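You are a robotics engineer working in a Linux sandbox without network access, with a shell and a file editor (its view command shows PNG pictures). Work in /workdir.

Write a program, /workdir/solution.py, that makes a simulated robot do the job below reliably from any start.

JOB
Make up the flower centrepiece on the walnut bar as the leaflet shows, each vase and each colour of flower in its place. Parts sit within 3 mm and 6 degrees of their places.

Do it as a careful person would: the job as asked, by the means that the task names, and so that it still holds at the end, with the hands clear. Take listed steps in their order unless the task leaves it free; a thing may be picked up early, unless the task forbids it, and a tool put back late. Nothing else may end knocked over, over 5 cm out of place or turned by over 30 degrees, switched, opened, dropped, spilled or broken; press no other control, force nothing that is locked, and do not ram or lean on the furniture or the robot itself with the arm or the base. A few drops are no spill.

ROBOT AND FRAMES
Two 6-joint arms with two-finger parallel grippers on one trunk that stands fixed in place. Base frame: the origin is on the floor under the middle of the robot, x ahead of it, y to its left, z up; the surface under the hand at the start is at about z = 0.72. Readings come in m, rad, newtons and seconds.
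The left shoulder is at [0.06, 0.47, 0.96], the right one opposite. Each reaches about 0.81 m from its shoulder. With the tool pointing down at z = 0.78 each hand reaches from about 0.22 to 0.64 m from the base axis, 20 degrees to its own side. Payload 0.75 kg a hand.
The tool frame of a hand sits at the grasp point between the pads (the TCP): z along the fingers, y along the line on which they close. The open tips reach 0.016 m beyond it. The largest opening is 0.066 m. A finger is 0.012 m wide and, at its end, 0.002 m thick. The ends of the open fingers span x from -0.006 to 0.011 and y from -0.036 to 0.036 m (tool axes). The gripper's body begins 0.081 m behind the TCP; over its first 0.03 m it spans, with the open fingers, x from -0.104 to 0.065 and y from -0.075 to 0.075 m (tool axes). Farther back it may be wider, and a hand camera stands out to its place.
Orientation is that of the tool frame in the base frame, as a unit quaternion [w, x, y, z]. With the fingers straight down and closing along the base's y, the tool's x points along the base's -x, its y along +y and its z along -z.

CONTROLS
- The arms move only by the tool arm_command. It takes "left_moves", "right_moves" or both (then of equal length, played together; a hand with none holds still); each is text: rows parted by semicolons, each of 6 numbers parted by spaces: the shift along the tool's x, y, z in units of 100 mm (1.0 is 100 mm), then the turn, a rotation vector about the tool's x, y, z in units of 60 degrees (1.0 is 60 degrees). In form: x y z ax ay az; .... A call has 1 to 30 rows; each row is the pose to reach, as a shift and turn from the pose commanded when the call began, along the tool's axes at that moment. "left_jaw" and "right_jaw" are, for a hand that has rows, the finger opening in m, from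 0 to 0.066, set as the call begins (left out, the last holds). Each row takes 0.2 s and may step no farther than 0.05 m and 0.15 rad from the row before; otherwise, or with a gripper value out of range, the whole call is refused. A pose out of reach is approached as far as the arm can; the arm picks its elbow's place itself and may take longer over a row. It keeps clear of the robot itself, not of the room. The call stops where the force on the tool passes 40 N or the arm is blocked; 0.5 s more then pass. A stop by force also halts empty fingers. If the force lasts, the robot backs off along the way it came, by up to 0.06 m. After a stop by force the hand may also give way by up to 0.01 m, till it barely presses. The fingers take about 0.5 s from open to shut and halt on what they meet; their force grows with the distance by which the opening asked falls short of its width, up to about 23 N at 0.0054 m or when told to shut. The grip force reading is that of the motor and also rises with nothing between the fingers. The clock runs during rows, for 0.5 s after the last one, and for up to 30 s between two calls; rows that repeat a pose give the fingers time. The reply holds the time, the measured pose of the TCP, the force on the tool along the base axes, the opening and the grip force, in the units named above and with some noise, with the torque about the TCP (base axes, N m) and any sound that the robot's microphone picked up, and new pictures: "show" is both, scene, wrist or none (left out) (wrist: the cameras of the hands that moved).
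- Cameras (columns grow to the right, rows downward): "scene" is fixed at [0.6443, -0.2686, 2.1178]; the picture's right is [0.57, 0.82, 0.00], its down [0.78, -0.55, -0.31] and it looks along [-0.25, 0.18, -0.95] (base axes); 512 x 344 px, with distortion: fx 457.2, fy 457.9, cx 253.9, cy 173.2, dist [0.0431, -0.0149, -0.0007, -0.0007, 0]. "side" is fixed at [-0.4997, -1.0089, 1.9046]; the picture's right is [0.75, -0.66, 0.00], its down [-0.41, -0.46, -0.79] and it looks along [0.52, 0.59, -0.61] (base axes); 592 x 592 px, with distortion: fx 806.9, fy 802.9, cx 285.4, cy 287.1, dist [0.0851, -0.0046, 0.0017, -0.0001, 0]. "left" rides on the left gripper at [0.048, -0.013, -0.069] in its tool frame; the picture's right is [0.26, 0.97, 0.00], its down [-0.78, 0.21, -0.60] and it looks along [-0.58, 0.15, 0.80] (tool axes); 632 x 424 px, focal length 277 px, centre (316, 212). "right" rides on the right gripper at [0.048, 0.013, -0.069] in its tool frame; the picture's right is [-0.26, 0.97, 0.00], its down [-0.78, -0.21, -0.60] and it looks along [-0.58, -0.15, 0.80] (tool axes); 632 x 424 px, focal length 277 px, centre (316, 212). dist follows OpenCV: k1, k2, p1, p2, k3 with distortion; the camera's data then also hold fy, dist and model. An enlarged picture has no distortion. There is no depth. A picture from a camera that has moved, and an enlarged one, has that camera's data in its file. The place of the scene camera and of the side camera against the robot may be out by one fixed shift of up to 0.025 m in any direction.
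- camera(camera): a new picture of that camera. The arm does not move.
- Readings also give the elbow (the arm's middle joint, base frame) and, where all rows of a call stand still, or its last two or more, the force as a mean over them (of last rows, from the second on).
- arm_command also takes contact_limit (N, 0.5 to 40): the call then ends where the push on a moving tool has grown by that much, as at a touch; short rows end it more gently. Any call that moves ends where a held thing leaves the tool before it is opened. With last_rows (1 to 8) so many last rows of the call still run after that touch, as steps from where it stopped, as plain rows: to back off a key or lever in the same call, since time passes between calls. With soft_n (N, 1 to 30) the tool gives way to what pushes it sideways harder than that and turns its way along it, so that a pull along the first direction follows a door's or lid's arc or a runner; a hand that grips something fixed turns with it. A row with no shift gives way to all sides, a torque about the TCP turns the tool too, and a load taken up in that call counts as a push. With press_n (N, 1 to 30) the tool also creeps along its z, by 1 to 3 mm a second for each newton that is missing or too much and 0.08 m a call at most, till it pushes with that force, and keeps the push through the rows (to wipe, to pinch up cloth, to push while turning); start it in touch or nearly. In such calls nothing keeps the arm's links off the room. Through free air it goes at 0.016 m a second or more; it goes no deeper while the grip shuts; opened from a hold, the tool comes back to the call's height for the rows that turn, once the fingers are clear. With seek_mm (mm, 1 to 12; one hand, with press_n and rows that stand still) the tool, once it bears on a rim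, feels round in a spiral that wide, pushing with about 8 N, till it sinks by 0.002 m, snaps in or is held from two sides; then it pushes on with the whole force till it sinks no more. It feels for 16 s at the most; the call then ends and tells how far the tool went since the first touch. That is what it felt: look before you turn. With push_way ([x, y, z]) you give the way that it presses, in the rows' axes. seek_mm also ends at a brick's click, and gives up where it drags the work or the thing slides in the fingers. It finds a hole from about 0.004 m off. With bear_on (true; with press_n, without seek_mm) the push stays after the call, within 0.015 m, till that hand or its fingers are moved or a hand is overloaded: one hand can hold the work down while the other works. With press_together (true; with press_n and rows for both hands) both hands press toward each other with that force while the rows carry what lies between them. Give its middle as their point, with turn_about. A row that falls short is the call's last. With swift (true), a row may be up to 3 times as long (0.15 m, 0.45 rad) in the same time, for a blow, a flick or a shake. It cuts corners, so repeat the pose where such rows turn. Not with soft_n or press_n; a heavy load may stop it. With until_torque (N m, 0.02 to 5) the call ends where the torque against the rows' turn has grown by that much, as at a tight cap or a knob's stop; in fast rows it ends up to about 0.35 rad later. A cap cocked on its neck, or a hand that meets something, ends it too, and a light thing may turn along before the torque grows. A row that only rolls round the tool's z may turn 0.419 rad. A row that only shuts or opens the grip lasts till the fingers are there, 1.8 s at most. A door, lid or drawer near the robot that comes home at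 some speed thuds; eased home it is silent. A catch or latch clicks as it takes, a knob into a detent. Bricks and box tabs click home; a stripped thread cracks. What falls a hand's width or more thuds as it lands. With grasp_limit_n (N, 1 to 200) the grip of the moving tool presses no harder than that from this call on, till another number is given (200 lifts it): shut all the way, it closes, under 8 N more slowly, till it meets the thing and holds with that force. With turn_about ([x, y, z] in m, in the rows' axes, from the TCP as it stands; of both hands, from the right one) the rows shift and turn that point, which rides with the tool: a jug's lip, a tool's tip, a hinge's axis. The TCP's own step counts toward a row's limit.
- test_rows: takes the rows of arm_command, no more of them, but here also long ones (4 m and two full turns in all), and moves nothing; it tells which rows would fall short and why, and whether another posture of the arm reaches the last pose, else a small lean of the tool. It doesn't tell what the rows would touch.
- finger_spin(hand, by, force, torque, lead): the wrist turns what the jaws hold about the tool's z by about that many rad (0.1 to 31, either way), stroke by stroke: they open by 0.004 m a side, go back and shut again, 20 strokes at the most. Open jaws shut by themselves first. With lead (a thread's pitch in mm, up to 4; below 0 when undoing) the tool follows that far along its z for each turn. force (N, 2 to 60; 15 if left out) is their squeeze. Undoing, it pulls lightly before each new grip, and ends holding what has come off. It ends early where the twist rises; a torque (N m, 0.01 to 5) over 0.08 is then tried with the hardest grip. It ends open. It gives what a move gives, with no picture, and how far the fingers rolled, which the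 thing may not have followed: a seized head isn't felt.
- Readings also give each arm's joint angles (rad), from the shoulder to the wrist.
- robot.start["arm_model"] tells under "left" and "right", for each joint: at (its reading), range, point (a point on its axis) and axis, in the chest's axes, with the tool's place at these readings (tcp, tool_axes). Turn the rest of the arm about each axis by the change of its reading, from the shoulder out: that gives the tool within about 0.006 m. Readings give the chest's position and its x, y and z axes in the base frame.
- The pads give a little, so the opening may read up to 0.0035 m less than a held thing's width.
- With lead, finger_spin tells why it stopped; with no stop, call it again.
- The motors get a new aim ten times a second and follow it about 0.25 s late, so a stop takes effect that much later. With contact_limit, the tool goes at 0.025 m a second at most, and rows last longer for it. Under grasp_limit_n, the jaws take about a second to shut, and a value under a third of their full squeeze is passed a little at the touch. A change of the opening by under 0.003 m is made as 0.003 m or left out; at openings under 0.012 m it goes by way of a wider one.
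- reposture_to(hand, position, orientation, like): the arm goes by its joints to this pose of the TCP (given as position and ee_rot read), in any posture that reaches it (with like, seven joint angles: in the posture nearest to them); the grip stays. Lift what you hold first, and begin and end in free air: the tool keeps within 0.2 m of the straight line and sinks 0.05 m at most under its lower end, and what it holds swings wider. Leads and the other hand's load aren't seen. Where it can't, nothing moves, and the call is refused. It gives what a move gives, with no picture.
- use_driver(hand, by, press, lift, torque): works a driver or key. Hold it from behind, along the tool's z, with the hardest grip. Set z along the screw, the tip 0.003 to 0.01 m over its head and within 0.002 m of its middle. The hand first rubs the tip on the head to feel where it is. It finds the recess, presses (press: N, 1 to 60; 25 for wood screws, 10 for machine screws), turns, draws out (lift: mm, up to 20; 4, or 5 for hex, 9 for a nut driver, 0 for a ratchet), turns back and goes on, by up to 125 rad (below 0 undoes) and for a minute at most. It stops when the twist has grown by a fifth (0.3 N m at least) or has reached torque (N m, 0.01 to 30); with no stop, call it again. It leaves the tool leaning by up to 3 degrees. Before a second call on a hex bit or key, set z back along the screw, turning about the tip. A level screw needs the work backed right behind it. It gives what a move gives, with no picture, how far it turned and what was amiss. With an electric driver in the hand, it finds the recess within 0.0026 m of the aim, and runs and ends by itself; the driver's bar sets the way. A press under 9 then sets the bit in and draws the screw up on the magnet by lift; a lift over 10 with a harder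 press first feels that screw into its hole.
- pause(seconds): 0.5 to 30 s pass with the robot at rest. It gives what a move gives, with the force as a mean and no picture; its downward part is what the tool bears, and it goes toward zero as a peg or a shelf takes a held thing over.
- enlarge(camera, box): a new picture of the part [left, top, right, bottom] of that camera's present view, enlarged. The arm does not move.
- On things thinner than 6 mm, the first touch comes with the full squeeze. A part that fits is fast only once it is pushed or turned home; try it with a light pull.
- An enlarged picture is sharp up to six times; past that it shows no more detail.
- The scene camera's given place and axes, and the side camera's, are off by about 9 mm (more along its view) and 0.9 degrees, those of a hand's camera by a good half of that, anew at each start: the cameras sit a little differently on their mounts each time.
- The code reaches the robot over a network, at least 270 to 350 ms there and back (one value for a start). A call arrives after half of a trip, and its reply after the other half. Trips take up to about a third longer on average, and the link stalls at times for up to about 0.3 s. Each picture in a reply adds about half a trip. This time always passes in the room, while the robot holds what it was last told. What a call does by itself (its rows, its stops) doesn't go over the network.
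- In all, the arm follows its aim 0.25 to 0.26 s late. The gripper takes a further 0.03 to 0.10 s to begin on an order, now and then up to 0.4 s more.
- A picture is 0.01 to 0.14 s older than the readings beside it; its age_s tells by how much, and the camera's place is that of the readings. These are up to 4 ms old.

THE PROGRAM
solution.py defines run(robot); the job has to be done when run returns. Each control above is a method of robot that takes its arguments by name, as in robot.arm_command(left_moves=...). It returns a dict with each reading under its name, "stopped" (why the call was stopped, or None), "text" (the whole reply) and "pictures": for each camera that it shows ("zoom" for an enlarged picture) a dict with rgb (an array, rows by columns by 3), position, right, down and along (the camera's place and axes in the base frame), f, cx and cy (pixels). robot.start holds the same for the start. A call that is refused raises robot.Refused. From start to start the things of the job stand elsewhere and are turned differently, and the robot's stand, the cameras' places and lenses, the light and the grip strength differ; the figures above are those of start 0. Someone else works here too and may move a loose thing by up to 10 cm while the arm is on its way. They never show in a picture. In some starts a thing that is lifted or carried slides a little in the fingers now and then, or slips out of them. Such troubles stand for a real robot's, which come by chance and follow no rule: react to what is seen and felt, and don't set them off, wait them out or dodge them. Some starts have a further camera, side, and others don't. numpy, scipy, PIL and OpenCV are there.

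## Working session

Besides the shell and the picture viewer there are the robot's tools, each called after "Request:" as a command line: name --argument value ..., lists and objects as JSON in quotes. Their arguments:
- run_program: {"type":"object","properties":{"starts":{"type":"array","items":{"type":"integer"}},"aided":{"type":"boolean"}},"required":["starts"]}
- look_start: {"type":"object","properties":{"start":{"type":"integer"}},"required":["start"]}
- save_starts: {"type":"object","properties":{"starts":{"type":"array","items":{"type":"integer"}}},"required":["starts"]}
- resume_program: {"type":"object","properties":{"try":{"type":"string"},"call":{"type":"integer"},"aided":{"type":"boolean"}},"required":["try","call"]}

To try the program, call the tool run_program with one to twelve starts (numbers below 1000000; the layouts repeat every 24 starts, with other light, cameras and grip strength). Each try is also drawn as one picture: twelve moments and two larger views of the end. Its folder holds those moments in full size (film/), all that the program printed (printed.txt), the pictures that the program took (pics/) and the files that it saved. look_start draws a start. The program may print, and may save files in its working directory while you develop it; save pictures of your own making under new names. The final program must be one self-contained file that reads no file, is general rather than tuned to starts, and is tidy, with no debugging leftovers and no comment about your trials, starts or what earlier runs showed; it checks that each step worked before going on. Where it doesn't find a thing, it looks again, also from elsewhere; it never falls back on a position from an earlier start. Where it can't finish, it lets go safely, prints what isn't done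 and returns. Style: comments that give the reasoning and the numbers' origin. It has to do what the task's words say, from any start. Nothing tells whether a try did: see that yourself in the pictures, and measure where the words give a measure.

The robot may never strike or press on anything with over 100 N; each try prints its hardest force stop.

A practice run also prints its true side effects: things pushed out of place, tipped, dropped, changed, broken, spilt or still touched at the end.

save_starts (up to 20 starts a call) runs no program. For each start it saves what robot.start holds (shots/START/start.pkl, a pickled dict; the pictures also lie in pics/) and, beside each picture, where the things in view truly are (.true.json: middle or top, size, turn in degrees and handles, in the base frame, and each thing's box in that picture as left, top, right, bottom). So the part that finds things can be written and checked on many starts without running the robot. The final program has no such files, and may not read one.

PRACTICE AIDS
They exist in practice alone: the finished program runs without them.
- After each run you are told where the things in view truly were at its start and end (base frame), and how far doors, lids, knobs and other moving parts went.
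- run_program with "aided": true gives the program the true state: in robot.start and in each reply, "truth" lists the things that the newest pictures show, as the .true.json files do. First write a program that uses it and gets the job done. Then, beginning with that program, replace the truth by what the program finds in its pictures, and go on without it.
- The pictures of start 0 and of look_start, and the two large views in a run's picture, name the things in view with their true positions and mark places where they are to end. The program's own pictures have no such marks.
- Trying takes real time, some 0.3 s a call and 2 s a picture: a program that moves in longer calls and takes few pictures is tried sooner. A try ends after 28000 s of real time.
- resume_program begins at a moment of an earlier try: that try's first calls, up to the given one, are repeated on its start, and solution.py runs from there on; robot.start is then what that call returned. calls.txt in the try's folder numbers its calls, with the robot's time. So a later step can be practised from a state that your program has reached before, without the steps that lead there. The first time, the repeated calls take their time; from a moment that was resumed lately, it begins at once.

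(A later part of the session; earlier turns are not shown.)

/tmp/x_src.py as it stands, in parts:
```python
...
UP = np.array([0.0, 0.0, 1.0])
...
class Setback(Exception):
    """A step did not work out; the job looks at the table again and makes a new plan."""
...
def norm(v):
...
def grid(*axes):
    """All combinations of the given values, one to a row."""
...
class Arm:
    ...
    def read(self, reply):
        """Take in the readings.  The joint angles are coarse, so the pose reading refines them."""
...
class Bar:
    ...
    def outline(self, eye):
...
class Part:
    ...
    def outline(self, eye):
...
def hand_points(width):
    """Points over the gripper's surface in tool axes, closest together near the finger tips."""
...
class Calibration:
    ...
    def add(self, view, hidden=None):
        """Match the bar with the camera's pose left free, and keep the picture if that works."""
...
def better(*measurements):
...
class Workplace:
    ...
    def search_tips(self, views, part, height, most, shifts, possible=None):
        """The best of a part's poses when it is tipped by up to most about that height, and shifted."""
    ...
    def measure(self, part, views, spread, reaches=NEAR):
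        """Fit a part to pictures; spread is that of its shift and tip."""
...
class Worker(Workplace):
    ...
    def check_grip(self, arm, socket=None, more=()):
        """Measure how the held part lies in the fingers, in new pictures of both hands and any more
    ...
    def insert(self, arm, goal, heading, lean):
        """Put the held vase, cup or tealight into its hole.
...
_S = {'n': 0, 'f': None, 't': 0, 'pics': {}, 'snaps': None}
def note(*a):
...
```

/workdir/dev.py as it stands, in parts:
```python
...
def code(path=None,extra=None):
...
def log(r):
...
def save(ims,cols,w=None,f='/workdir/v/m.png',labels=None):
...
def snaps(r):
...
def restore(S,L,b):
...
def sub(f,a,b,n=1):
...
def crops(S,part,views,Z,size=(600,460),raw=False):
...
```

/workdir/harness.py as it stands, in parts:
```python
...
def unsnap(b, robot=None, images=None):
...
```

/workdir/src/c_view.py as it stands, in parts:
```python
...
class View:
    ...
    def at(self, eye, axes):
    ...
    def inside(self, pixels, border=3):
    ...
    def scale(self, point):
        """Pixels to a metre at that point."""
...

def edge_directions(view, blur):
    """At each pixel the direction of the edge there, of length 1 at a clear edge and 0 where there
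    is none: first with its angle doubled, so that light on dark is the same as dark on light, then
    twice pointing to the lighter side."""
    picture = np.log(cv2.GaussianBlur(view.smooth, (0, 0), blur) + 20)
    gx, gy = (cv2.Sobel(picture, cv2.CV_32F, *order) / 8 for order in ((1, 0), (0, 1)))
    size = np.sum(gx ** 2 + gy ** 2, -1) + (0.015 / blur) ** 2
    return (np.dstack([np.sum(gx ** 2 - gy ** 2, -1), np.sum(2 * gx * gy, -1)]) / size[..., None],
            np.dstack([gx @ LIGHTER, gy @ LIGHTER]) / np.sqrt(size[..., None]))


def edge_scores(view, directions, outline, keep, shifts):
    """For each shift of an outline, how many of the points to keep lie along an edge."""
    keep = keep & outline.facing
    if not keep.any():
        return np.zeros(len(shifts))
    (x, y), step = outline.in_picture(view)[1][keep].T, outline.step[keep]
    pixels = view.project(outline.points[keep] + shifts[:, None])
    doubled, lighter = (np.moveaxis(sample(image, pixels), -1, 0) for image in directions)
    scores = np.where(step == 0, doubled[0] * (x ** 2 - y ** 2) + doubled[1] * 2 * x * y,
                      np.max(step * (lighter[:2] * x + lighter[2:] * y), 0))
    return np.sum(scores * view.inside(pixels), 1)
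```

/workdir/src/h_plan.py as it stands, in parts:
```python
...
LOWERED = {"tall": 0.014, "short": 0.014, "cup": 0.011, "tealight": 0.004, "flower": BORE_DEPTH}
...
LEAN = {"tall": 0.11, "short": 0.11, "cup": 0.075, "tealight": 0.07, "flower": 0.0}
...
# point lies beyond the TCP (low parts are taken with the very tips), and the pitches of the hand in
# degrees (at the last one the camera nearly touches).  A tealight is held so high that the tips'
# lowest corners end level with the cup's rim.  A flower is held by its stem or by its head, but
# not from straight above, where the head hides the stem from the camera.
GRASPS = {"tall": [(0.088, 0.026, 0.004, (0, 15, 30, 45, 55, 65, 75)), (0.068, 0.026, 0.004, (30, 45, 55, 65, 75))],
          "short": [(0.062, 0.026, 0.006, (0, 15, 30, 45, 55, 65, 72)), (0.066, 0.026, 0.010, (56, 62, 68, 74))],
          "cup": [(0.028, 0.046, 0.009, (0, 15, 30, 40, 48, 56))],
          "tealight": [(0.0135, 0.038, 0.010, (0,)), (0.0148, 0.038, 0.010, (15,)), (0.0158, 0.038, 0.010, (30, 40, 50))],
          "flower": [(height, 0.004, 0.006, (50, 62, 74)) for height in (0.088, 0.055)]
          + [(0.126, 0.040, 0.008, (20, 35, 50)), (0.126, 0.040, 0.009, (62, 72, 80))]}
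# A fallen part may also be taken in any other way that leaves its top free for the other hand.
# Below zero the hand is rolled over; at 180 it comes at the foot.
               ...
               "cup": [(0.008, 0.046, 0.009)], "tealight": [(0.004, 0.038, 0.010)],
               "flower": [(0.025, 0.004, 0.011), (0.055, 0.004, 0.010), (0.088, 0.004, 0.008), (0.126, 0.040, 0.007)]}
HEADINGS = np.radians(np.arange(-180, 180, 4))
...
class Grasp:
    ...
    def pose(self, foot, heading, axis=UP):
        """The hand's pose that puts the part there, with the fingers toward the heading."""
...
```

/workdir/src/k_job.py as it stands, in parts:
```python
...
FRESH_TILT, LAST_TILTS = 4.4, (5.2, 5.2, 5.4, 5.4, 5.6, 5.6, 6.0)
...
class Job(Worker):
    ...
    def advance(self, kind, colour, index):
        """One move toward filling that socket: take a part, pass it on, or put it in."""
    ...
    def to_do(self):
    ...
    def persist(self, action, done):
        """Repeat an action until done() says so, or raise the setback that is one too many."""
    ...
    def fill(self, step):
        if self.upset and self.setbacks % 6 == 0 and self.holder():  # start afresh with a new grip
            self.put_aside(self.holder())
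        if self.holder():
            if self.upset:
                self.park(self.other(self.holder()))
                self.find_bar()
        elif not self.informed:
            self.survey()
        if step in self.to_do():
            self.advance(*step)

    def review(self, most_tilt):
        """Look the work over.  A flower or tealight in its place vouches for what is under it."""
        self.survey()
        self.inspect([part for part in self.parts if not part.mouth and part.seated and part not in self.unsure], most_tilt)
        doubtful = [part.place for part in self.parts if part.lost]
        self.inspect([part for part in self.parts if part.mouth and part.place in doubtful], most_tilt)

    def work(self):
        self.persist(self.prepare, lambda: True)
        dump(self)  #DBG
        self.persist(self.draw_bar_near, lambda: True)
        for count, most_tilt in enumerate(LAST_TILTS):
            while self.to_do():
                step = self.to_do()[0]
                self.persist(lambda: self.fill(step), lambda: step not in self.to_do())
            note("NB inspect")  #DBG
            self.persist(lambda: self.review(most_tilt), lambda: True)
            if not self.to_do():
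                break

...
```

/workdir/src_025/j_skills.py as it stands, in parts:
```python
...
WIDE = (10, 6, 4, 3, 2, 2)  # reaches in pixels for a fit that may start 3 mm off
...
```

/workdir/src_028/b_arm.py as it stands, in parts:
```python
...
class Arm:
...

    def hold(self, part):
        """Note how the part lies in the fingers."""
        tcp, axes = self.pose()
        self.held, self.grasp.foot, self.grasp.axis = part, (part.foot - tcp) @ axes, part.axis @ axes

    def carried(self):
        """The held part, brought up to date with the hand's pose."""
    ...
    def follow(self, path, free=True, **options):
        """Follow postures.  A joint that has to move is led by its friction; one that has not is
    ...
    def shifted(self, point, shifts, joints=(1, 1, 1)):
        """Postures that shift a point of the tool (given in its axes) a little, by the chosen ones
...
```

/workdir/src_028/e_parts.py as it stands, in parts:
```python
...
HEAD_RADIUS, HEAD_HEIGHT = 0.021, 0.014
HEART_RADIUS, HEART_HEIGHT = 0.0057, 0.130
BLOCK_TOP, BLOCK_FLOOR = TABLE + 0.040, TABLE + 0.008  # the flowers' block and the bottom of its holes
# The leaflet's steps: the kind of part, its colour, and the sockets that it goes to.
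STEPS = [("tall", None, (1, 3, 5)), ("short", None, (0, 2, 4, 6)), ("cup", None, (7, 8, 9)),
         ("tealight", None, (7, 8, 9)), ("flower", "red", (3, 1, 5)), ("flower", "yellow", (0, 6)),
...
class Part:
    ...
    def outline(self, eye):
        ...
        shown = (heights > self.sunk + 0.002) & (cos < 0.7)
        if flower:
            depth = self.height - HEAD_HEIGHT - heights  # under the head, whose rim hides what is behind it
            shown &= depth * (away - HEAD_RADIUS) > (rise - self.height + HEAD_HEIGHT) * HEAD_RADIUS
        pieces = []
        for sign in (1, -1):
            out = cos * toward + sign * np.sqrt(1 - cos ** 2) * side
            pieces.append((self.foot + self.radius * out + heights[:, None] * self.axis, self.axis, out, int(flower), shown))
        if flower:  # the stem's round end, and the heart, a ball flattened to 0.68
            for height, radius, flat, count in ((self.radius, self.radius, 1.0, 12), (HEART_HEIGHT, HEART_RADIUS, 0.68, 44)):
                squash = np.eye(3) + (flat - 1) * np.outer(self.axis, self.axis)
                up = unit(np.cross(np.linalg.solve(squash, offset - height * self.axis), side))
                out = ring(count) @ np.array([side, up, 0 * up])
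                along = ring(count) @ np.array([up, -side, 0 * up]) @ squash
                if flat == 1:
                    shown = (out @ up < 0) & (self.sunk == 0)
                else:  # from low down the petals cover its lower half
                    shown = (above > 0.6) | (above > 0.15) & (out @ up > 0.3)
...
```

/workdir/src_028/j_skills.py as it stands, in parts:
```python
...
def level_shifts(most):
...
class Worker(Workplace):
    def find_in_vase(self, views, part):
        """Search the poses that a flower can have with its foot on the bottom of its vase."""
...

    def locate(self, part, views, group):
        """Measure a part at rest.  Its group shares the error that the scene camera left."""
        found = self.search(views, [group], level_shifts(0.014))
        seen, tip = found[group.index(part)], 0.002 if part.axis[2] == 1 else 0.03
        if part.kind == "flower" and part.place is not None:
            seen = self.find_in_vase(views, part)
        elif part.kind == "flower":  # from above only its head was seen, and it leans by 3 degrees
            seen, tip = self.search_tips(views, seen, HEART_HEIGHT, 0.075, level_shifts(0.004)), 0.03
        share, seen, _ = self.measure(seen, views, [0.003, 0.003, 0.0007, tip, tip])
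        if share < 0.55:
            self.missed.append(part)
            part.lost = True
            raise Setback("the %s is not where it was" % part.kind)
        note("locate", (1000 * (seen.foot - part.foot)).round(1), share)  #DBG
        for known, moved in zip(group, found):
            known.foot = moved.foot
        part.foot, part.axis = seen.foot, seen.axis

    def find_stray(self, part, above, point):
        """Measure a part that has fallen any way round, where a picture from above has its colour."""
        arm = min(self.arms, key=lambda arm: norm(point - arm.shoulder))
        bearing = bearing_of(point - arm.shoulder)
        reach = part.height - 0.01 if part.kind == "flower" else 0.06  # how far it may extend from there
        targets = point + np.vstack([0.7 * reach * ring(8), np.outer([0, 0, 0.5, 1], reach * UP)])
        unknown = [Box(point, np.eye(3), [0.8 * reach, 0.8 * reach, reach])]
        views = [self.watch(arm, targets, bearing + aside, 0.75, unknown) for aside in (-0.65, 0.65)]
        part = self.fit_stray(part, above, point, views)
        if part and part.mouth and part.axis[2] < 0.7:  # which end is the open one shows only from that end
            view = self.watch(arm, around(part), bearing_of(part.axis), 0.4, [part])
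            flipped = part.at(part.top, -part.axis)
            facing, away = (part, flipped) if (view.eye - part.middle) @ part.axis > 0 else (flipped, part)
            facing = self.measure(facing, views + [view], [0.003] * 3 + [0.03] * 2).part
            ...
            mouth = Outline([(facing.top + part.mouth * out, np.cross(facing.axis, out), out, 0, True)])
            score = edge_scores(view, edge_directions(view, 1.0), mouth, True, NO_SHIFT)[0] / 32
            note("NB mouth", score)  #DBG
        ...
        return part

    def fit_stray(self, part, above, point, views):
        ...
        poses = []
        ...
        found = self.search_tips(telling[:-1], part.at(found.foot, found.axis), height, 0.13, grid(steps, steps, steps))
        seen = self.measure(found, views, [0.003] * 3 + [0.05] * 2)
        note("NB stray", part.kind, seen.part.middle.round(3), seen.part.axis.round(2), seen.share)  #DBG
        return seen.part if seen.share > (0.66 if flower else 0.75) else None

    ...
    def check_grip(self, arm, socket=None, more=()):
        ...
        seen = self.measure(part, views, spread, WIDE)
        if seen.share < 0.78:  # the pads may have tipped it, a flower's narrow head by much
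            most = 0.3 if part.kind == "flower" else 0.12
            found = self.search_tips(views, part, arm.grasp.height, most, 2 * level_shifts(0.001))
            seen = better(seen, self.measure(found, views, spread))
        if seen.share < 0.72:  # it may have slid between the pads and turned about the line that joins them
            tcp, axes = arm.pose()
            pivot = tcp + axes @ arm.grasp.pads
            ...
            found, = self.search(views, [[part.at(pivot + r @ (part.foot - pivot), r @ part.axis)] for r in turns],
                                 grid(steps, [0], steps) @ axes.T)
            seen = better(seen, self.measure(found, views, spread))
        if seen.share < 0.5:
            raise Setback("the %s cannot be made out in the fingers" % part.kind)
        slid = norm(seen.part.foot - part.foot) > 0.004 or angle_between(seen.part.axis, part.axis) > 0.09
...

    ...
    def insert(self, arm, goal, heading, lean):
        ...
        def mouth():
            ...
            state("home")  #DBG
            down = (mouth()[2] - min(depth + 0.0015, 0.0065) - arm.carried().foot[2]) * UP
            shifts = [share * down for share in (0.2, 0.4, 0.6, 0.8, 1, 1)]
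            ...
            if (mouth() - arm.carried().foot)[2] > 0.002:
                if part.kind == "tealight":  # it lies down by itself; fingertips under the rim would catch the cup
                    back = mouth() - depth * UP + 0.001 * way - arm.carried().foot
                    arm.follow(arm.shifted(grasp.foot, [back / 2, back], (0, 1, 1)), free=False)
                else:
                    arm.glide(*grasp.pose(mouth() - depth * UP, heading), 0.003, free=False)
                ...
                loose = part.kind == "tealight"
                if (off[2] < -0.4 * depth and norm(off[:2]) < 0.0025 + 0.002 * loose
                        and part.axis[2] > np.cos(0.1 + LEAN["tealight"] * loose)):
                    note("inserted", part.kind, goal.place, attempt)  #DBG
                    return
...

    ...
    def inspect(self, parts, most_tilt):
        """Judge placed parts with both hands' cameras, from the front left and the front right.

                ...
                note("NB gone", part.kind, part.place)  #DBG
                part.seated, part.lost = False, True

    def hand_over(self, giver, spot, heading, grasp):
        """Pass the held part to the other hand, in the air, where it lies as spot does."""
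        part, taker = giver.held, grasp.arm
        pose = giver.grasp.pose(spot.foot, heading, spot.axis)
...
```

View /workdir/v/m.png

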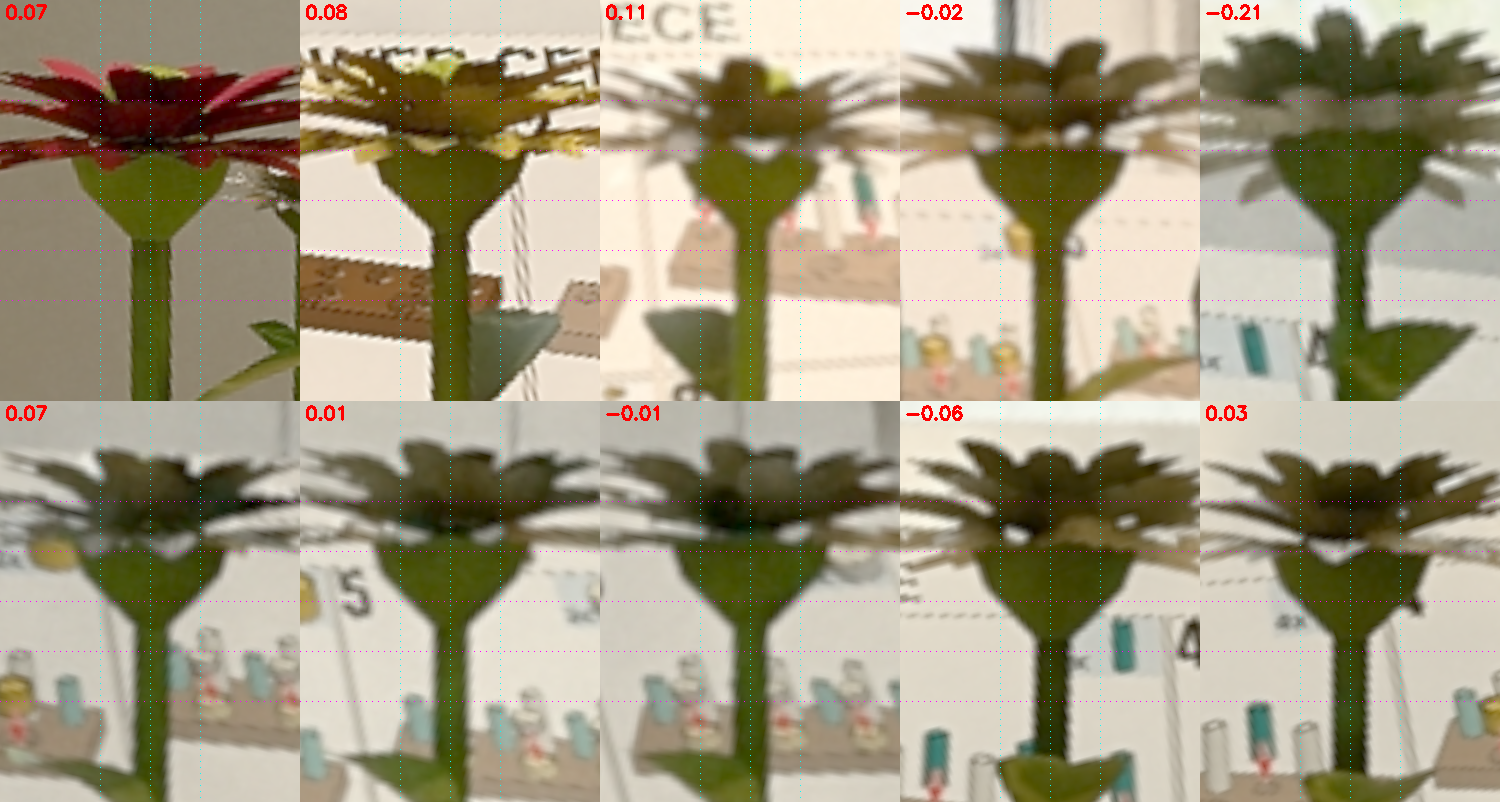

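```bash
cd /workdir && python3 - <<'E'
from dev import sub
sub('src/e_parts.py','''HEART_RADIUS, HEART_HEIGHT = 0.0057, 0.130
''','''HEART_RADIUS, HEART_HEIGHT = 0.0057, 0.130
# The green cone under the petals: the height of its apex, how it widens, and the height of the petals.
CALYX_APEX, CALYX_FLARE, PETALS = 0.1143, 0.89, 0.1235
''')
sub('src/e_parts.py','''        if flower:  # the stem's round end, and the heart, a ball flattened to 0.68
''','''        if flower:  # the calyx; then the stem's round end, and the heart, a ball flattened to 0.68
            heights = np.linspace(0.0028, 0.0072, 7)[:, None]
            cos = np.clip(CALYX_FLARE * (rise - CALYX_APEX) / away, -1, 1)
            shown = (PETALS - CALYX_APEX - heights[:, 0]) * (away - HEAD_RADIUS) > (rise - PETALS) * HEAD_RADIUS
            for sign in (1, -1):
                out = cos * toward + sign * np.sqrt(1 - cos ** 2) * side
                along = self.axis + CALYX_FLARE * out
                pieces.append((self.foot + CALYX_APEX * self.axis + heights * along, along, out, 1, shown & (abs(cos) < 0.6)))
''')
E
cat > ex/cg1.py <<'E'
# redo check_grip for held flowers with old/new sources
import sys,re; sys.path.insert(0,'/workdir')
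from dev import *
import glob as G
def load(d):
    open('/tmp/x_%s.py'%d,'w').write(''.join(open(f).read() for f in sorted(G.glob('/workdir/%s/[a-y]_*.py'%d)))+open('/workdir/harness.py').read()); S=code('/tmp/x_%s.py'%d); S.note=lambda *a:None; return S
A,B=load('src_028'),load('src')
res=[]
for d in sorted(sum([glob.glob('/workdir/runs/%s*'%r) for r in sys.argv[1:]],[])):
    r=d.split('/')[-1]; L=log(r); SN=snaps(r); done=set()
    for n,tag,b in SN:
        if tag!='measure' or n in done: continue
        done.add(n); a=A.unsnap(b)
        if a[1].kind!=os.environ.get('K','flower') or a[4]!=A.WIDE: continue
        o=[]
        for S in (A,B):
            job,part,views,spread,reaches=restore(S,L,b); arm=[x for x in job.arms if x.held is part][0]
            job.both_views=lambda *a:list(views); arm.width=max(arm.width,.001)
            ms=[]; m0=job.measure; job.measure=lambda *a:(ms.append(m0(*a)),ms[-1])[1]
            try: job.check_grip(arm); ok=1
            except S.Setback: ok=0
            m=min(ms,key=lambda m:S.norm(m.part.foot-part.foot)) if ok else ms[-1]
            o.append((m.share,m.part.foot.copy(),m.part.axis,ok))
        df=1000*(o[1][1]-o[0][1]); al=df@o[0][2]; res.append([o[0][0],o[1][0],al,abs(al)])
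        if min(o[0][0],o[1][0])<.7 or A.norm(df)>2: print(r[-6:],n,arm.grasp.name[1:],'sunk' if part.sunk else '','%.2f %.2f along %.1f all %.1f'%(o[0][0],o[1][0],al,A.norm(df)),'' if o[1][3] else 'FAIL')
print(len(res),np.mean(res,0),np.median(res,0))
E
time python3 ex/cg1.py 028_start54 028_start55
```

```text
tart54 1161 (0.126, 72)  0.75 0.88 along 1.1 all 2.1 
tart54 1165 (0.126, 72)  0.75 0.80 along 1.5 all 2.8 
tart54 1173 (0.126, 72) sunk 0.76 0.77 along 2.6 all 2.9 
tart54 1331 (0.126, 72)  0.60 0.58 along 1.9 all 2.1 
tart54 1341 (0.126, 72)  0.68 0.91 along 1.9 all 2.5 
tart54 1349 (0.126, 72)  0.89 0.89 along 1.9 all 2.2 
tart54 1408 (0.088, 74)  0.69 0.75 along -2.8 all 2.8 
tart54 1414 (0.088, 74)  0.79 0.82 along -2.9 all 2.9 
tart54 1420 (0.088, 74)  0.36 0.91 along -23.1 all 23.1 
tart54 1437 (0.088, 74)  0.54 0.34 along 5.8 all 5.8 FAIL
tart54 1462 (0.088, 74)  0.60 0.69 along -6.6 all 6.6 
tart54 1477 (0.088, 74)  0.81 0.80 along 20.2 all 20.2 
tart54 1489 (0.088, 74)  0.75 0.90 along 2.4 all 2.8 
tart54 1675 (0.126, 72)  0.70 0.74 along -4.4 all 4.4 
tart54 1685 (0.126, 72)  0.65 0.69 along -2.0 all 2.1 
tart54 1704 (0.126, 72)  0.70 0.73 along 0.4 all 2.7 
tart54 1708 (0.126, 72)  0.70 0.74 along 1.1 all 1.4 
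tart55 1251 (0.126, 72) sunk 0.87 0.93 along 2.4 all 2.4 
100 [0.8496 0.8875 0.1981 1.1333] [0.8766 0.911  0.0368 0.3665]
real	2m15.196s
user	2m14.327s
sys	0m2.289s
```

```bash
cd /workdir && cat > ex/cg2.py <<'E'
import sys,re; sys.path.insert(0,'/workdir')
from dev import *
S=code(); ims=[]; lab=[]; cache={}
for a in sys.argv[1:]:
    r,n=a.split(':')[:2]
    if r not in cache: cache[r]=log(r),snaps(r)
    L,SN=cache[r]; b=[s for s in SN if s[0]==int(n) and s[1]=='measure'][0][2]
    job,part,views,spread,reaches=restore(S,L,b); arm=[x for x in job.arms if x.held is part][0]
    job.both_views=lambda *a:list(views); ms=[]; m0=job.measure; job.measure=lambda *a:(ms.append((m0(*a),S._S['last'])),ms[-1][0])[1]
    S.note=lambda *a:None
    try: job.check_grip(arm)
    except S.Setback: pass
    m,S._S['last']=max(ms,key=lambda m:m[0].share); print(a,[round(x[0].share,2) for x in ms],S._S['last'][2:])
    c=crops(S,m.part,views,float(os.environ.get('Z',.19)),(int(os.environ.get('W',390)),460)); ims+=c; lab+=[a[-9:]]*len(c)
save(ims,int(os.environ.get('C',4)),labels=lab)
E
python3 ex/cg2.py 028_start54:1331 028_start54:1437 028_start54:1462 028_start54:1477 028_start54:1675 
```

```text
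028_start54:1331 [np.float64(0.39), np.float64(0.46), np.float64(0.58)] (array([17, 85]), array([ 42, 112]))
028_start54:1437 [np.float64(0.48), np.float64(0.41), np.float64(0.34)] (array([46, 12, 64]), array([47, 41, 93]))
028_start54:1462 [np.float64(0.69), np.float64(0.46), np.float64(0.45)] (array([44, 18, 97]), array([ 44,  35, 124]))
028_start54:1477 [np.float64(0.8)] (array([45, 69]), array([46, 97]))
028_start54:1675 [np.float64(0.37), np.float64(0.4), np.float64(0.74)] (array([40, 69]), array([ 41, 107]))
```

View /workdir/v/m.png

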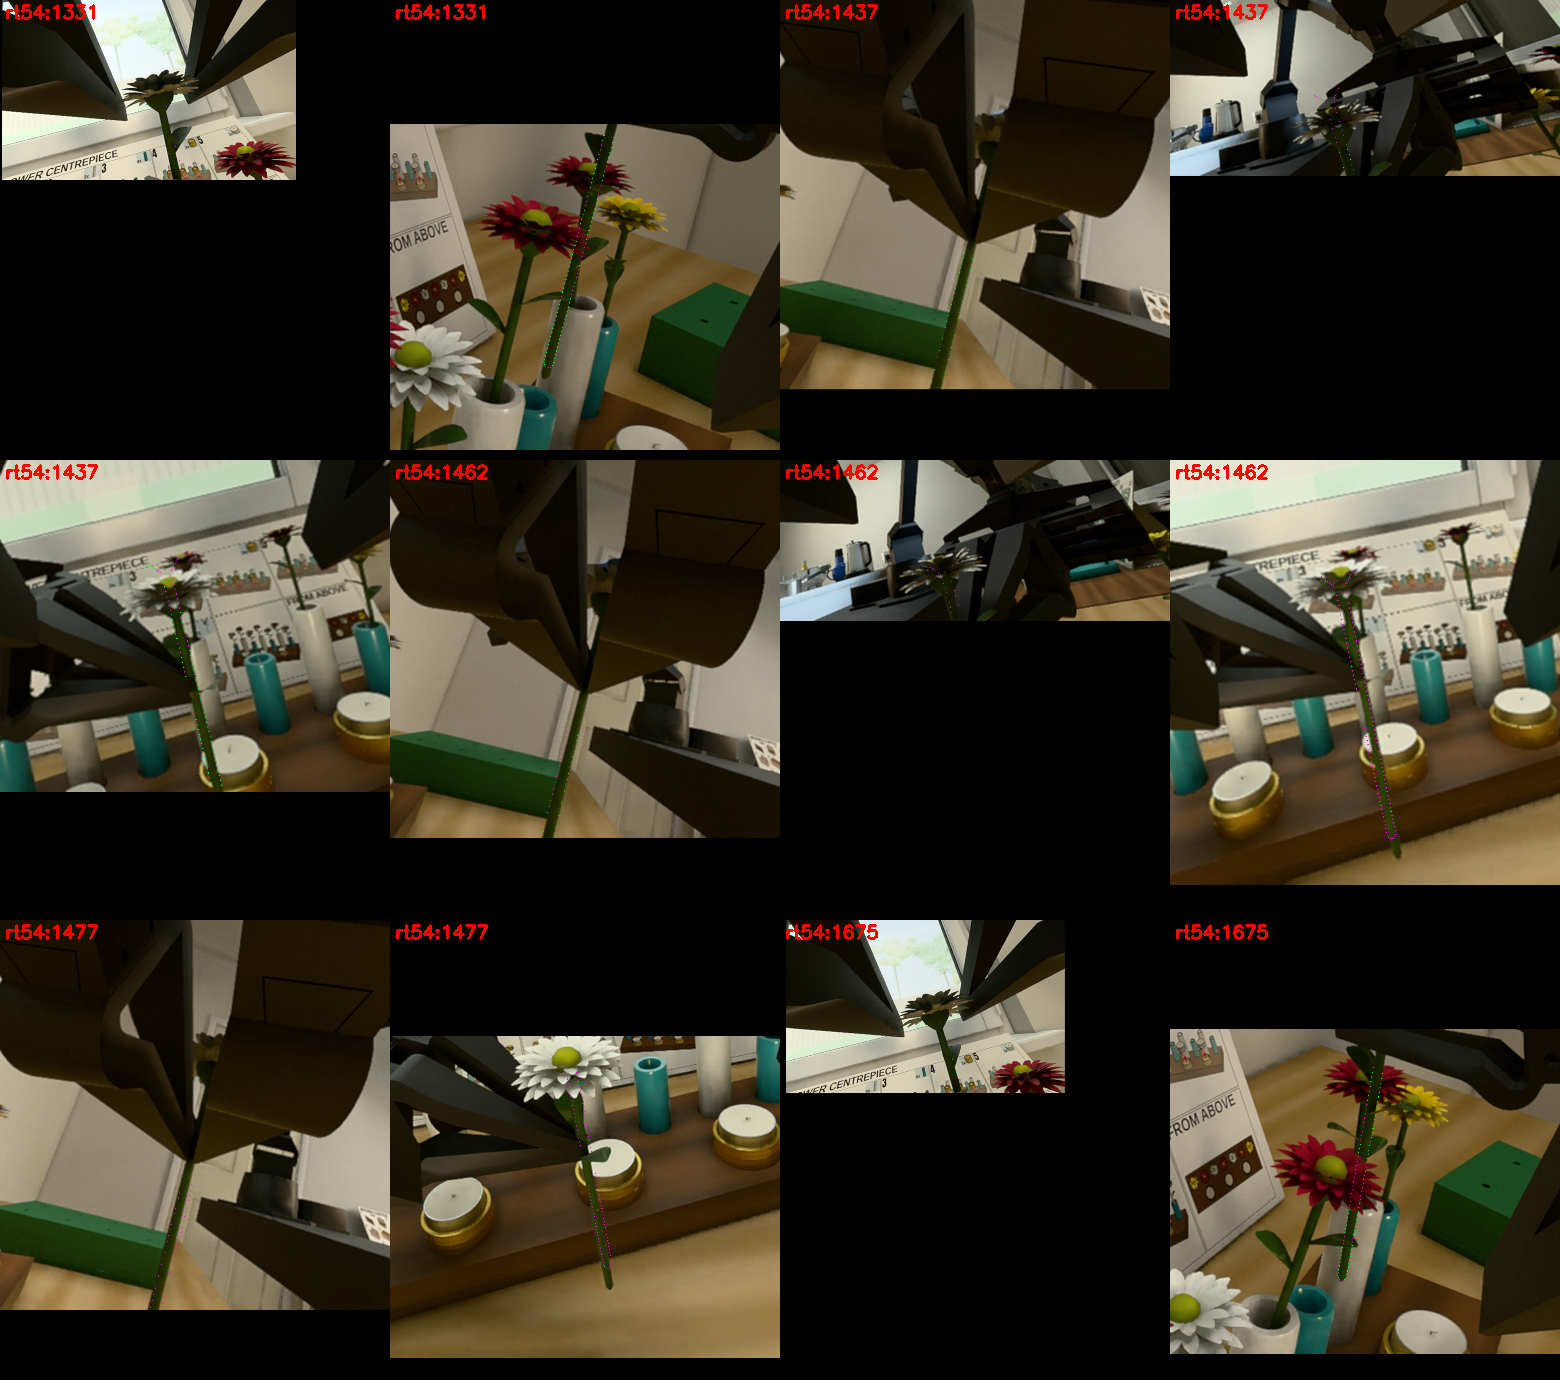

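```bash
cd /workdir && python3 - <<'E'
from dev import sub
sub('src/c_view.py','''def edge_directions(view, blur):
''','''def edge_directions(view, blur=1.0):
''')
sub('src/j_skills.py','edge_directions(view, 1.0)','edge_directions(view)')
sub('src/c_view.py','''def edge_scores(view, directions, outline, keep, shifts):
    """For each shift of an outline, how many of the points to keep lie along an edge."""
''','''def edge_scores(view, directions, outline, keep, shifts, toll=0.0):
    """For each shift of an outline, how many of the points to keep lie along an edge, less a toll
    for each of them that is in the picture."""
''')
sub('src/c_view.py','np.sum(scores * view.inside(pixels), 1)','np.sum((scores - toll) * view.inside(pixels), 1)')
sub('src/j_skills.py','''    def locate(self, part, views, group):
''','''    def slide_along(self, seen, views, spread):
        """A stem looks the same all along, so a measured flower is also tried farther up and down."""
        part = seen.part
        if part.kind != "flower":
            return seen
        shifts = np.outer(np.arange(-0.028, 0.0281, 0.001), part.axis)
        shift = shifts[np.argmax(sum(
            edge_scores(view, edge_directions(view, max(1.0, 0.0005 * view.scale(part.middle))),
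                        part.outline(view.eye), True, shifts, 0.35) for view in views))]
        if norm(shift) < 0.0015:
            return seen
        note("slide along", 1000 * shift @ part.axis)  #DBG
        return better(seen, self.measure(part.at(part.foot + shift, part.axis), views, spread))

    def locate(self, part, views, group):
''')
sub('src/j_skills.py','''        if seen.share < 0.5:
            raise Setback("the %s cannot be made out''','''        if not part.sunk:
            seen = self.slide_along(seen, views, spread)
        if seen.share < 0.5:
            raise Setback("the %s cannot be made out''')
sub('src/j_skills.py','''        seen = self.measure(found, views, [0.003] * 3 + [0.05] * 2)
''','''        spread = [0.003] * 3 + [0.05] * 2
        seen = self.slide_along(self.measure(found, views, spread), views, spread)
''')
E
python3 ex/cg2.py 028_start54:1331 028_start54:1437 028_start54:1462 028_start54:1477 028_start54:1675 028_start54:1408; python3 ex/cg1.py 028_start54 028_start55 028_start51
```

```text
028_start54:1331 [np.float64(0.39), np.float64(0.46), np.float64(0.58)] (array([17, 85]), array([ 42, 112]))
028_start54:1437 [np.float64(0.48), np.float64(0.41), np.float64(0.34), np.float64(0.96)] (array([47, 19, 58]), array([48, 19, 62]))
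028_start54:1462 [np.float64(0.69), np.float64(0.46), np.float64(0.45), np.float64(0.97)] (array([ 48,  15, 108]), array([ 48,  18, 111]))
028_start54:1477 [np.float64(0.8), np.float64(0.94)] (array([ 50, 108]), array([ 50, 118]))
028_start54:1675 [np.float64(0.37), np.float64(0.4), np.float64(0.74)] (array([40, 69]), array([ 41, 107]))
028_start54:1408 [np.float64(0.3), np.float64(0.49), np.float64(0.75), np.float64(0.9)] (array([38, 88]), array([46, 94]))
tart54 1161 (0.126, 72)  0.75 0.88 along 1.1 all 2.1 
tart54 1165 (0.126, 72)  0.75 0.80 along 1.5 all 2.8 
tart54 1173 (0.126, 72) sunk 0.76 0.77 along 2.6 all 2.9 
tart54 1331 (0.126, 72)  0.60 0.58 along 1.9 all 2.1 
tart54 1341 (0.126, 72)  0.68 0.95 along 2.2 all 2.4 
tart54 1349 (0.126, 72)  0.89 0.89 along 1.9 all 2.2 
tart54 1408 (0.088, 74)  0.69 0.90 along -21.9 all 21.9 
tart54 1414 (0.088, 74)  0.79 0.96 along -21.6 all 21.6 
tart54 1420 (0.088, 74)  0.36 0.91 along -23.1 all 23.1 
tart54 1430 (0.088, 74)  0.81 0.93 along -21.8 all 21.8 
tart54 1437 (0.088, 74)  0.54 0.96 along -21.8 all 21.8 
tart54 1455 (0.088, 74)  0.82 0.95 along -21.4 all 21.4 
tart54 1462 (0.088, 74)  0.60 0.97 along -22.3 all 22.3 
tart54 1489 (0.088, 74)  0.75 0.90 along 2.4 all 2.8 
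tart54 1520 (0.126, 80)  0.91 0.91 along 2.3 all 2.6 
tart54 1675 (0.126, 72)  0.70 0.74 along -4.4 all 4.4 
tart54 1685 (0.126, 72)  0.65 0.69 along -2.0 all 2.1 
tart54 1704 (0.126, 72)  0.70 0.73 along 0.4 all 2.7 
tart54 1708 (0.126, 72)  0.70 0.74 along 1.1 all 1.4 
tart55 1251 (0.126, 72) sunk 0.87 0.93 along 2.4 all 2.4 
138 [ 0.8556  0.9049 -0.8133  1.5785] [0.8762 0.9208 0.0165 0.1498]
```

View /workdir/v/m.png

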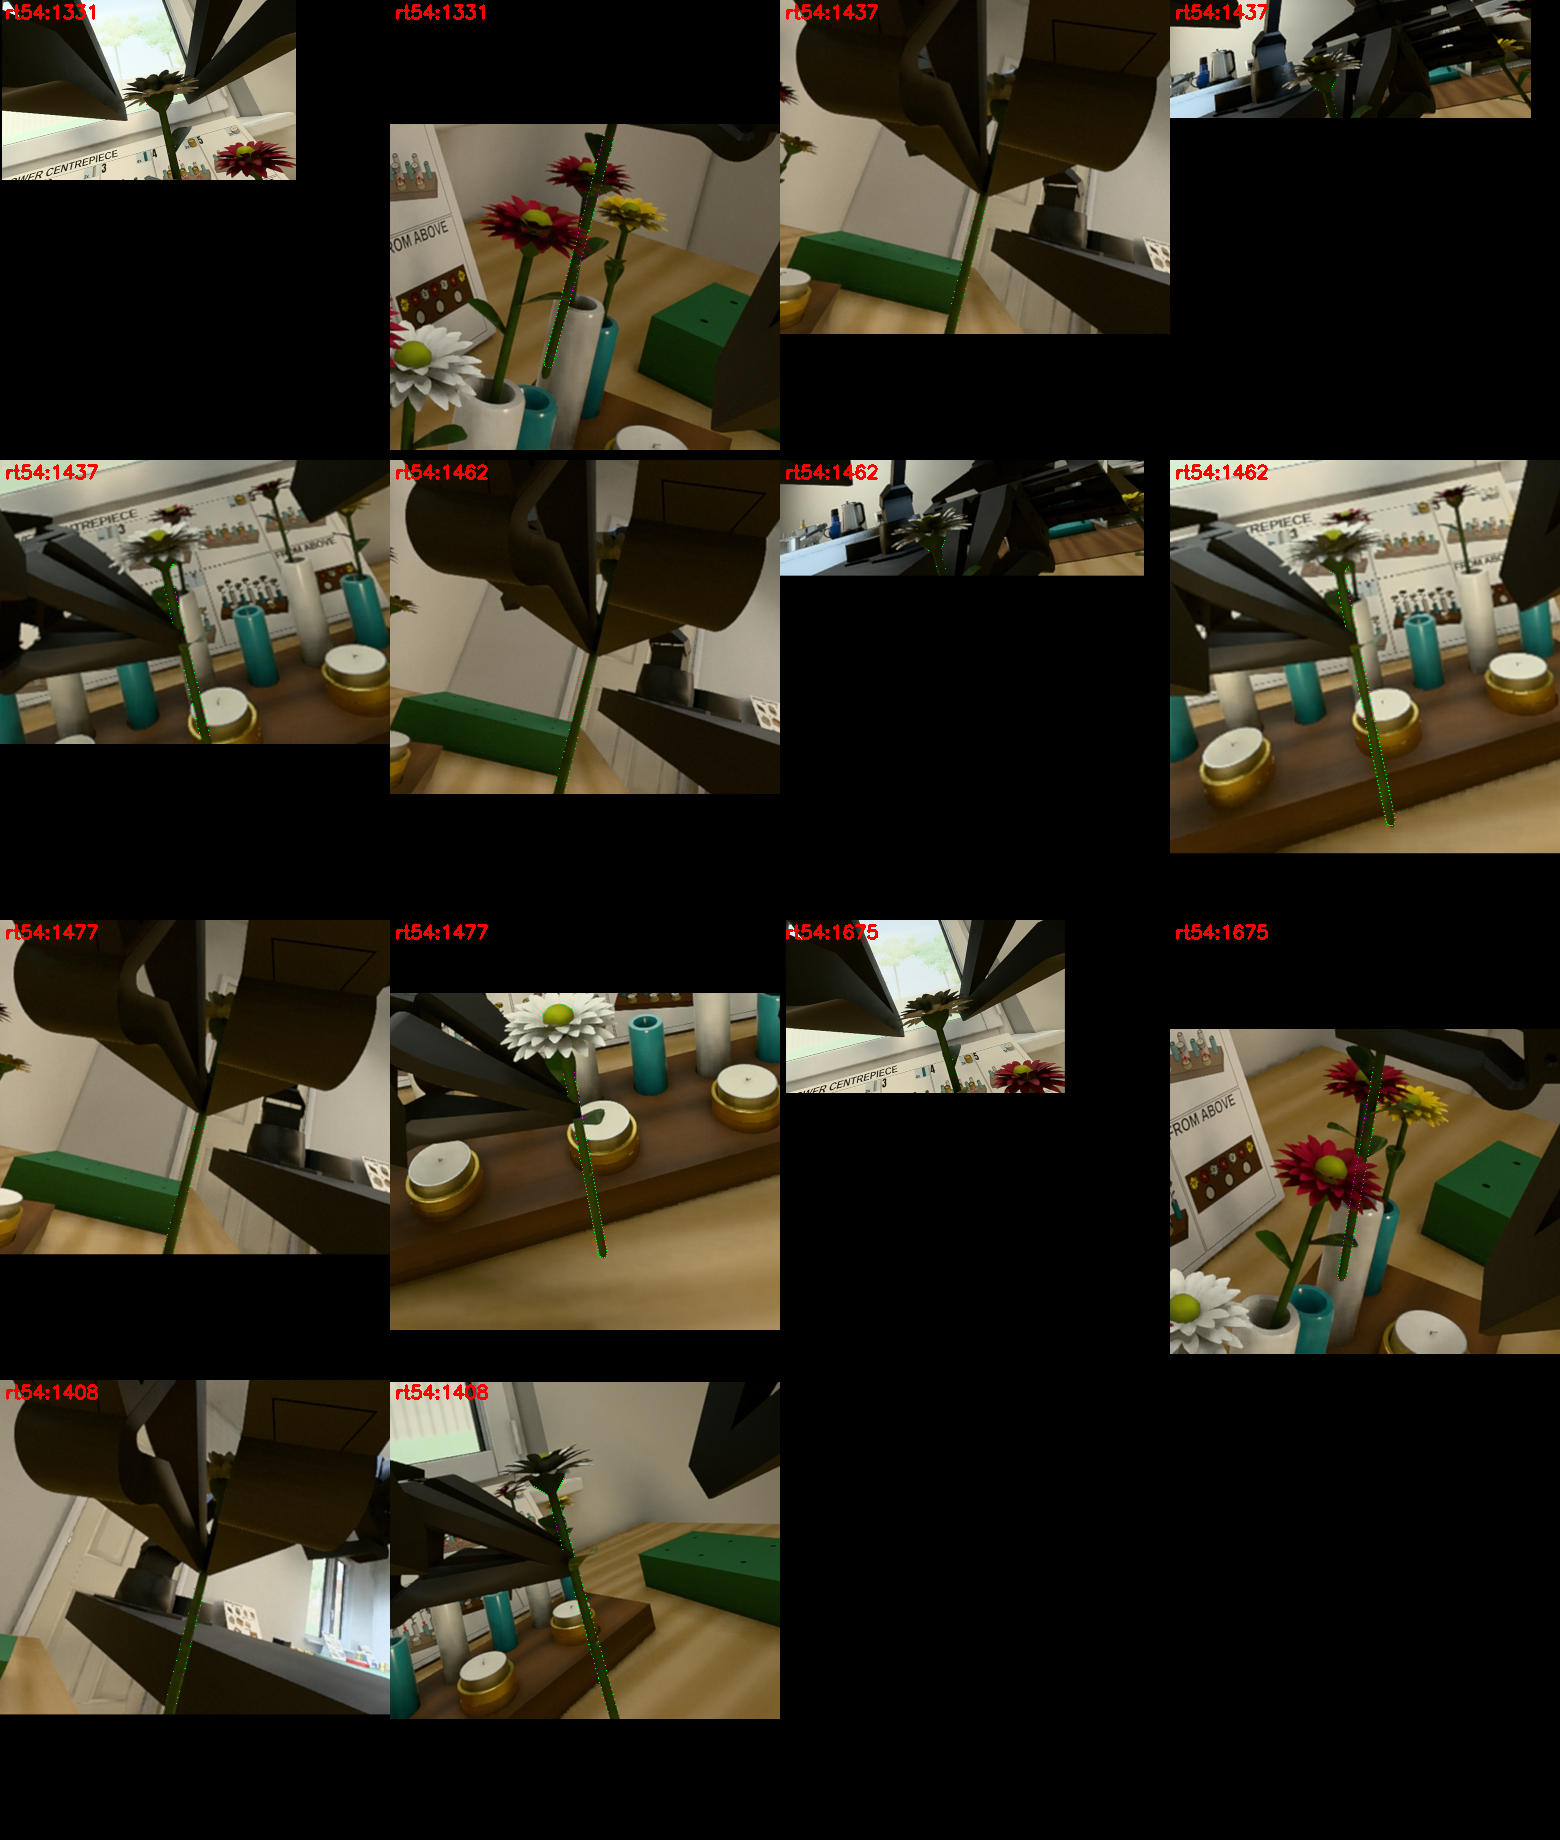

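```bash
cd /workdir && python3 - <<'E'
from dev import sub
# check_grip: loop of searches
sub('src/j_skills.py','''        if seen.share < 0.78:  # the pads may have tipped it, a flower's narrow head by much
            most = 0.3 if part.kind == "flower" else 0.12
            found = self.search_tips(views, part, arm.grasp.height, most, 2 * level_shifts(0.001))
            seen = better(seen, self.measure(found, views, spread))
        if seen.share < 0.72:  # it may have slid between the pads and turned about the line that joins them
''','''
        def tipped(start):  # the pads may have tipped it, a flower's narrow head by much
            most = 0.3 if part.kind == "flower" else 0.12
            return self.measure(self.search_tips(views, start, arm.grasp.height, most, 2 * level_shifts(0.001)), views, spread)
        if seen.share < 0.78:
            seen = better(seen, tipped(part))
        if seen.share < 0.75:  # it may have slid between the pads and turned about the line that joins them
''')
sub('src/j_skills.py','''                                 grid(steps, [0], steps) @ axes.T)
            seen = better(seen, self.measure(found, views, spread))
''','''                                 grid(steps, [0], steps) @ axes.T)
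            seen = better(seen, self.measure(found, views, spread), tipped(found))
''')
# locate for strays
sub('src/j_skills.py','''        if part.kind == "flower" and part.place is not None:
            seen = self.find_in_vase(views, part)
        elif part.kind == "flower":  # from above only its head was seen, and it leans by 3 degrees
            seen, tip = self.search_tips(views, seen, HEART_HEIGHT, 0.075, level_shifts(0.004)), 0.03
        share, seen, _ = self.measure(seen, views, [0.003, 0.003, 0.0007, tip, tip])
        if share < 0.55:
''','''        if part.kind == "flower" and part.place is not None:
            seen = self.find_in_vase(views, part)
        elif part.kind == "flower" and not part.stray:  # from above only its head was seen, and it leans by 3 degrees
            seen, tip = self.search_tips(views, seen, HEART_HEIGHT, 0.075, level_shifts(0.004)), 0.03
        spread = [0.003, 0.003, 0.0007, tip, tip]
        measured = self.measure(seen, views, spread)
        if part.stray:
            measured = self.slide_along(better(measured, self.measure(part, views, spread, WIDE)), views, spread)
        share, seen, _ = measured
        if share < 0.55:
''')
# tealight
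sub('src/h_plan.py','''A tealight is held so high that the tips'
# lowest corners end level with the cup's rim.  A flower is held by its stem or by its head, but
# not from straight above, where the head hides the stem from the camera.
''','''A tealight is held so high that the tips'
# lowest corners stay over the cup's rim.  A flower is held by its stem, under the stiff leaves that
# begin at 0.080, or by its head, but not from high above, where that hides the stem from the camera.
''')
sub('src/h_plan.py','''[(0.0135, 0.038, 0.010, (0,)), (0.0148, 0.038, 0.010, (15,)), (0.0158, 0.038, 0.010, (30, 40, 50))],
          "flower": [(height, 0.004, 0.006, (50, 62, 74)) for height in (0.088, 0.055)]
          + [(0.126, 0.040, 0.008, (20, 35, 50)), (0.126, 0.040, 0.009, (62, 72, 80))]}
''','''[(0.0142, 0.038, 0.010, (0,)), (0.0156, 0.038, 0.010, (15,)), (0.0166, 0.038, 0.010, (30, 40, 50))],
          "flower": [(0.073, 0.004, 0.009, (56, 65, 73)), (0.055, 0.004, 0.006, (50, 62, 74)),
                     (0.126, 0.040, 0.008, (30, 40, 50)), (0.126, 0.040, 0.009, (62, 72, 80))]}
''')
sub('src/h_plan.py','(0.055, 0.004, 0.010), (0.088, 0.004, 0.008), (0.126','(0.055, 0.004, 0.010), (0.126')
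sub('src/j_skills.py','''                if part.kind == "tealight":  # it lies down by itself; fingertips under the rim would catch the cup
                    back = mouth() - depth * UP + 0.001 * way - arm.carried().foot
                    arm.follow(arm.shifted(grasp.foot, [back / 2, back], (0, 1, 1)), free=False)
''','''                if part.kind == "tealight":  # it lies down by itself, but a fingertip under the rim would wedge in the cup
                    depth = min(LOWERED["tealight"], arm.lowest_tip() - arm.carried().foot[2] - 0.0035)
                    for _ in range(3):
                        back = mouth() - depth * UP + 0.001 * way - arm.carried().foot
                        arm.follow(arm.shifted(grasp.foot, [back / 2, back], (0, 1, 1)), free=False)
                        if arm.lowest_tip() > mouth()[2] + 0.0025:
                            break
''')
sub('src/j_skills.py','''                if (off[2] < -0.4 * depth and norm(off[:2]) < 0.0025 + 0.002 * loose
                        and part.axis[2] > np.cos(0.1 + LEAN["tealight"] * loose)):
''','''                if (off[2] < -0.4 * depth and norm(off[:2]) < 0.0025 + 0.002 * loose
                        and part.axis[2] > np.cos(0.1 + LEAN["tealight"] * loose) and arm.lowest_tip() > mouth()[2] + 0.0015):
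''')
sub('src/j_skills.py','''            down = (mouth()[2] - min(depth + 0.0015, 0.0065)''','''            down = (mouth()[2] - min(LOWERED[part.kind] + 0.0015, 0.0065)''')
sub('src/b_arm.py','''    def hold(self, part):
''','''    def lowest_tip(self):
        tcp, axes = self.pose()
        return tcp[2] + (hand_points(self.width)[:12] @ axes[2]).min()

    def hold(self, part):
''')
# carriers
sub('src/j_skills.py','''                part.seated, part.lost = False, True

''','''                part.seated, part.lost = False, True
            if here:  # what it stood in may have gone with it
                self.inspect([part for part in self.parts if part.place == index and not part.lost], most_tilt)

''')
sub('src/k_job.py','''        doubtful = [part.place for part in self.parts if part.lost]
        self.inspect([part for part in self.parts if part.mouth and part.place in doubtful], most_tilt)
''','')
sub('src/k_job.py','''        if step in self.to_do():
            self.advance(*step)
''','''        if [step] == self.to_do()[:1]:
            self.advance(*step)
''')
sub('src/k_job.py','''        for count, most_tilt in enumerate(LAST_TILTS):
            while self.to_do():
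                step = self.to_do()[0]
                self.persist(lambda: self.fill(step), lambda: step not in self.to_do())
''','''        for most_tilt in LAST_TILTS:
            for _ in range(30):  # the twenty parts, and some to be put right
                for step in self.to_do()[:1]:
                    self.persist(lambda: self.fill(step), lambda: [step] != self.to_do()[:1])
''')
E
python3 ex/cg2.py 028_start54:1331 028_start54:1675 028_start54:1685 028_start54:1704; grep -n "spot_strays\|usual" src/k_job.py | head; python3 - <<'E'
import sys; sys.path.insert(0,'/workdir')
from dev import *
S=code(); print(S.hand_points(.038)[:12])
E
```

```text
028_start54:1331 [np.float64(0.39), np.float64(0.46), np.float64(0.58), np.float64(0.83)] (array([40, 88]), array([ 41, 113]))
028_start54:1675 [np.float64(0.37), np.float64(0.4), np.float64(0.74), np.float64(0.74)] (array([40, 69]), array([ 41, 107]))
028_start54:1685 [np.float64(0.69), np.float64(0.57), np.float64(0.57), np.float64(0.56)] (array([39, 36]), array([41, 65]))
028_start54:1704 [np.float64(0.73), np.float64(0.48), np.float64(0.74), np.float64(0.74), np.float64(0.72)] (array([39, 50]), array([40, 81]))
120:        usual = spot_strays(self.in_order or overview, part, self.bar, [])  # such as glare, or the block's edges
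125:            points = spot_strays(view, part, self.bar, self.things())
126:            points.sort(key=lambda point: sum(norm(point - other) < 0.015 for other in usual * 2 + self.blanks))
309:        usual = grasps_for(self.arms, kind)
310:        leavings = self.options(goal, usual, True, *[part for part in parts if part.place is not None])
320:            relay = self.by_hand(parts, [Option(grasp.worth, grasp, None, 0.0) for grasp in usual
[[-0.0015  0.019   0.016 ]
 [-0.0015  0.021   0.016 ]
 [ 0.0035  0.019   0.016 ]
 [ 0.0035  0.021   0.016 ]
 [ 0.0085  0.019   0.016 ]
 [ 0.0085  0.021   0.016 ]
 [-0.0015 -0.019   0.016 ]
 [-0.0015 -0.021   0.016 ]
 [ 0.0035 -0.019   0.016 ]
 [ 0.0035 -0.021   0.016 ]
 [ 0.0085 -0.019   0.016 ]
 [ 0.0085 -0.021   0.016 ]]
```

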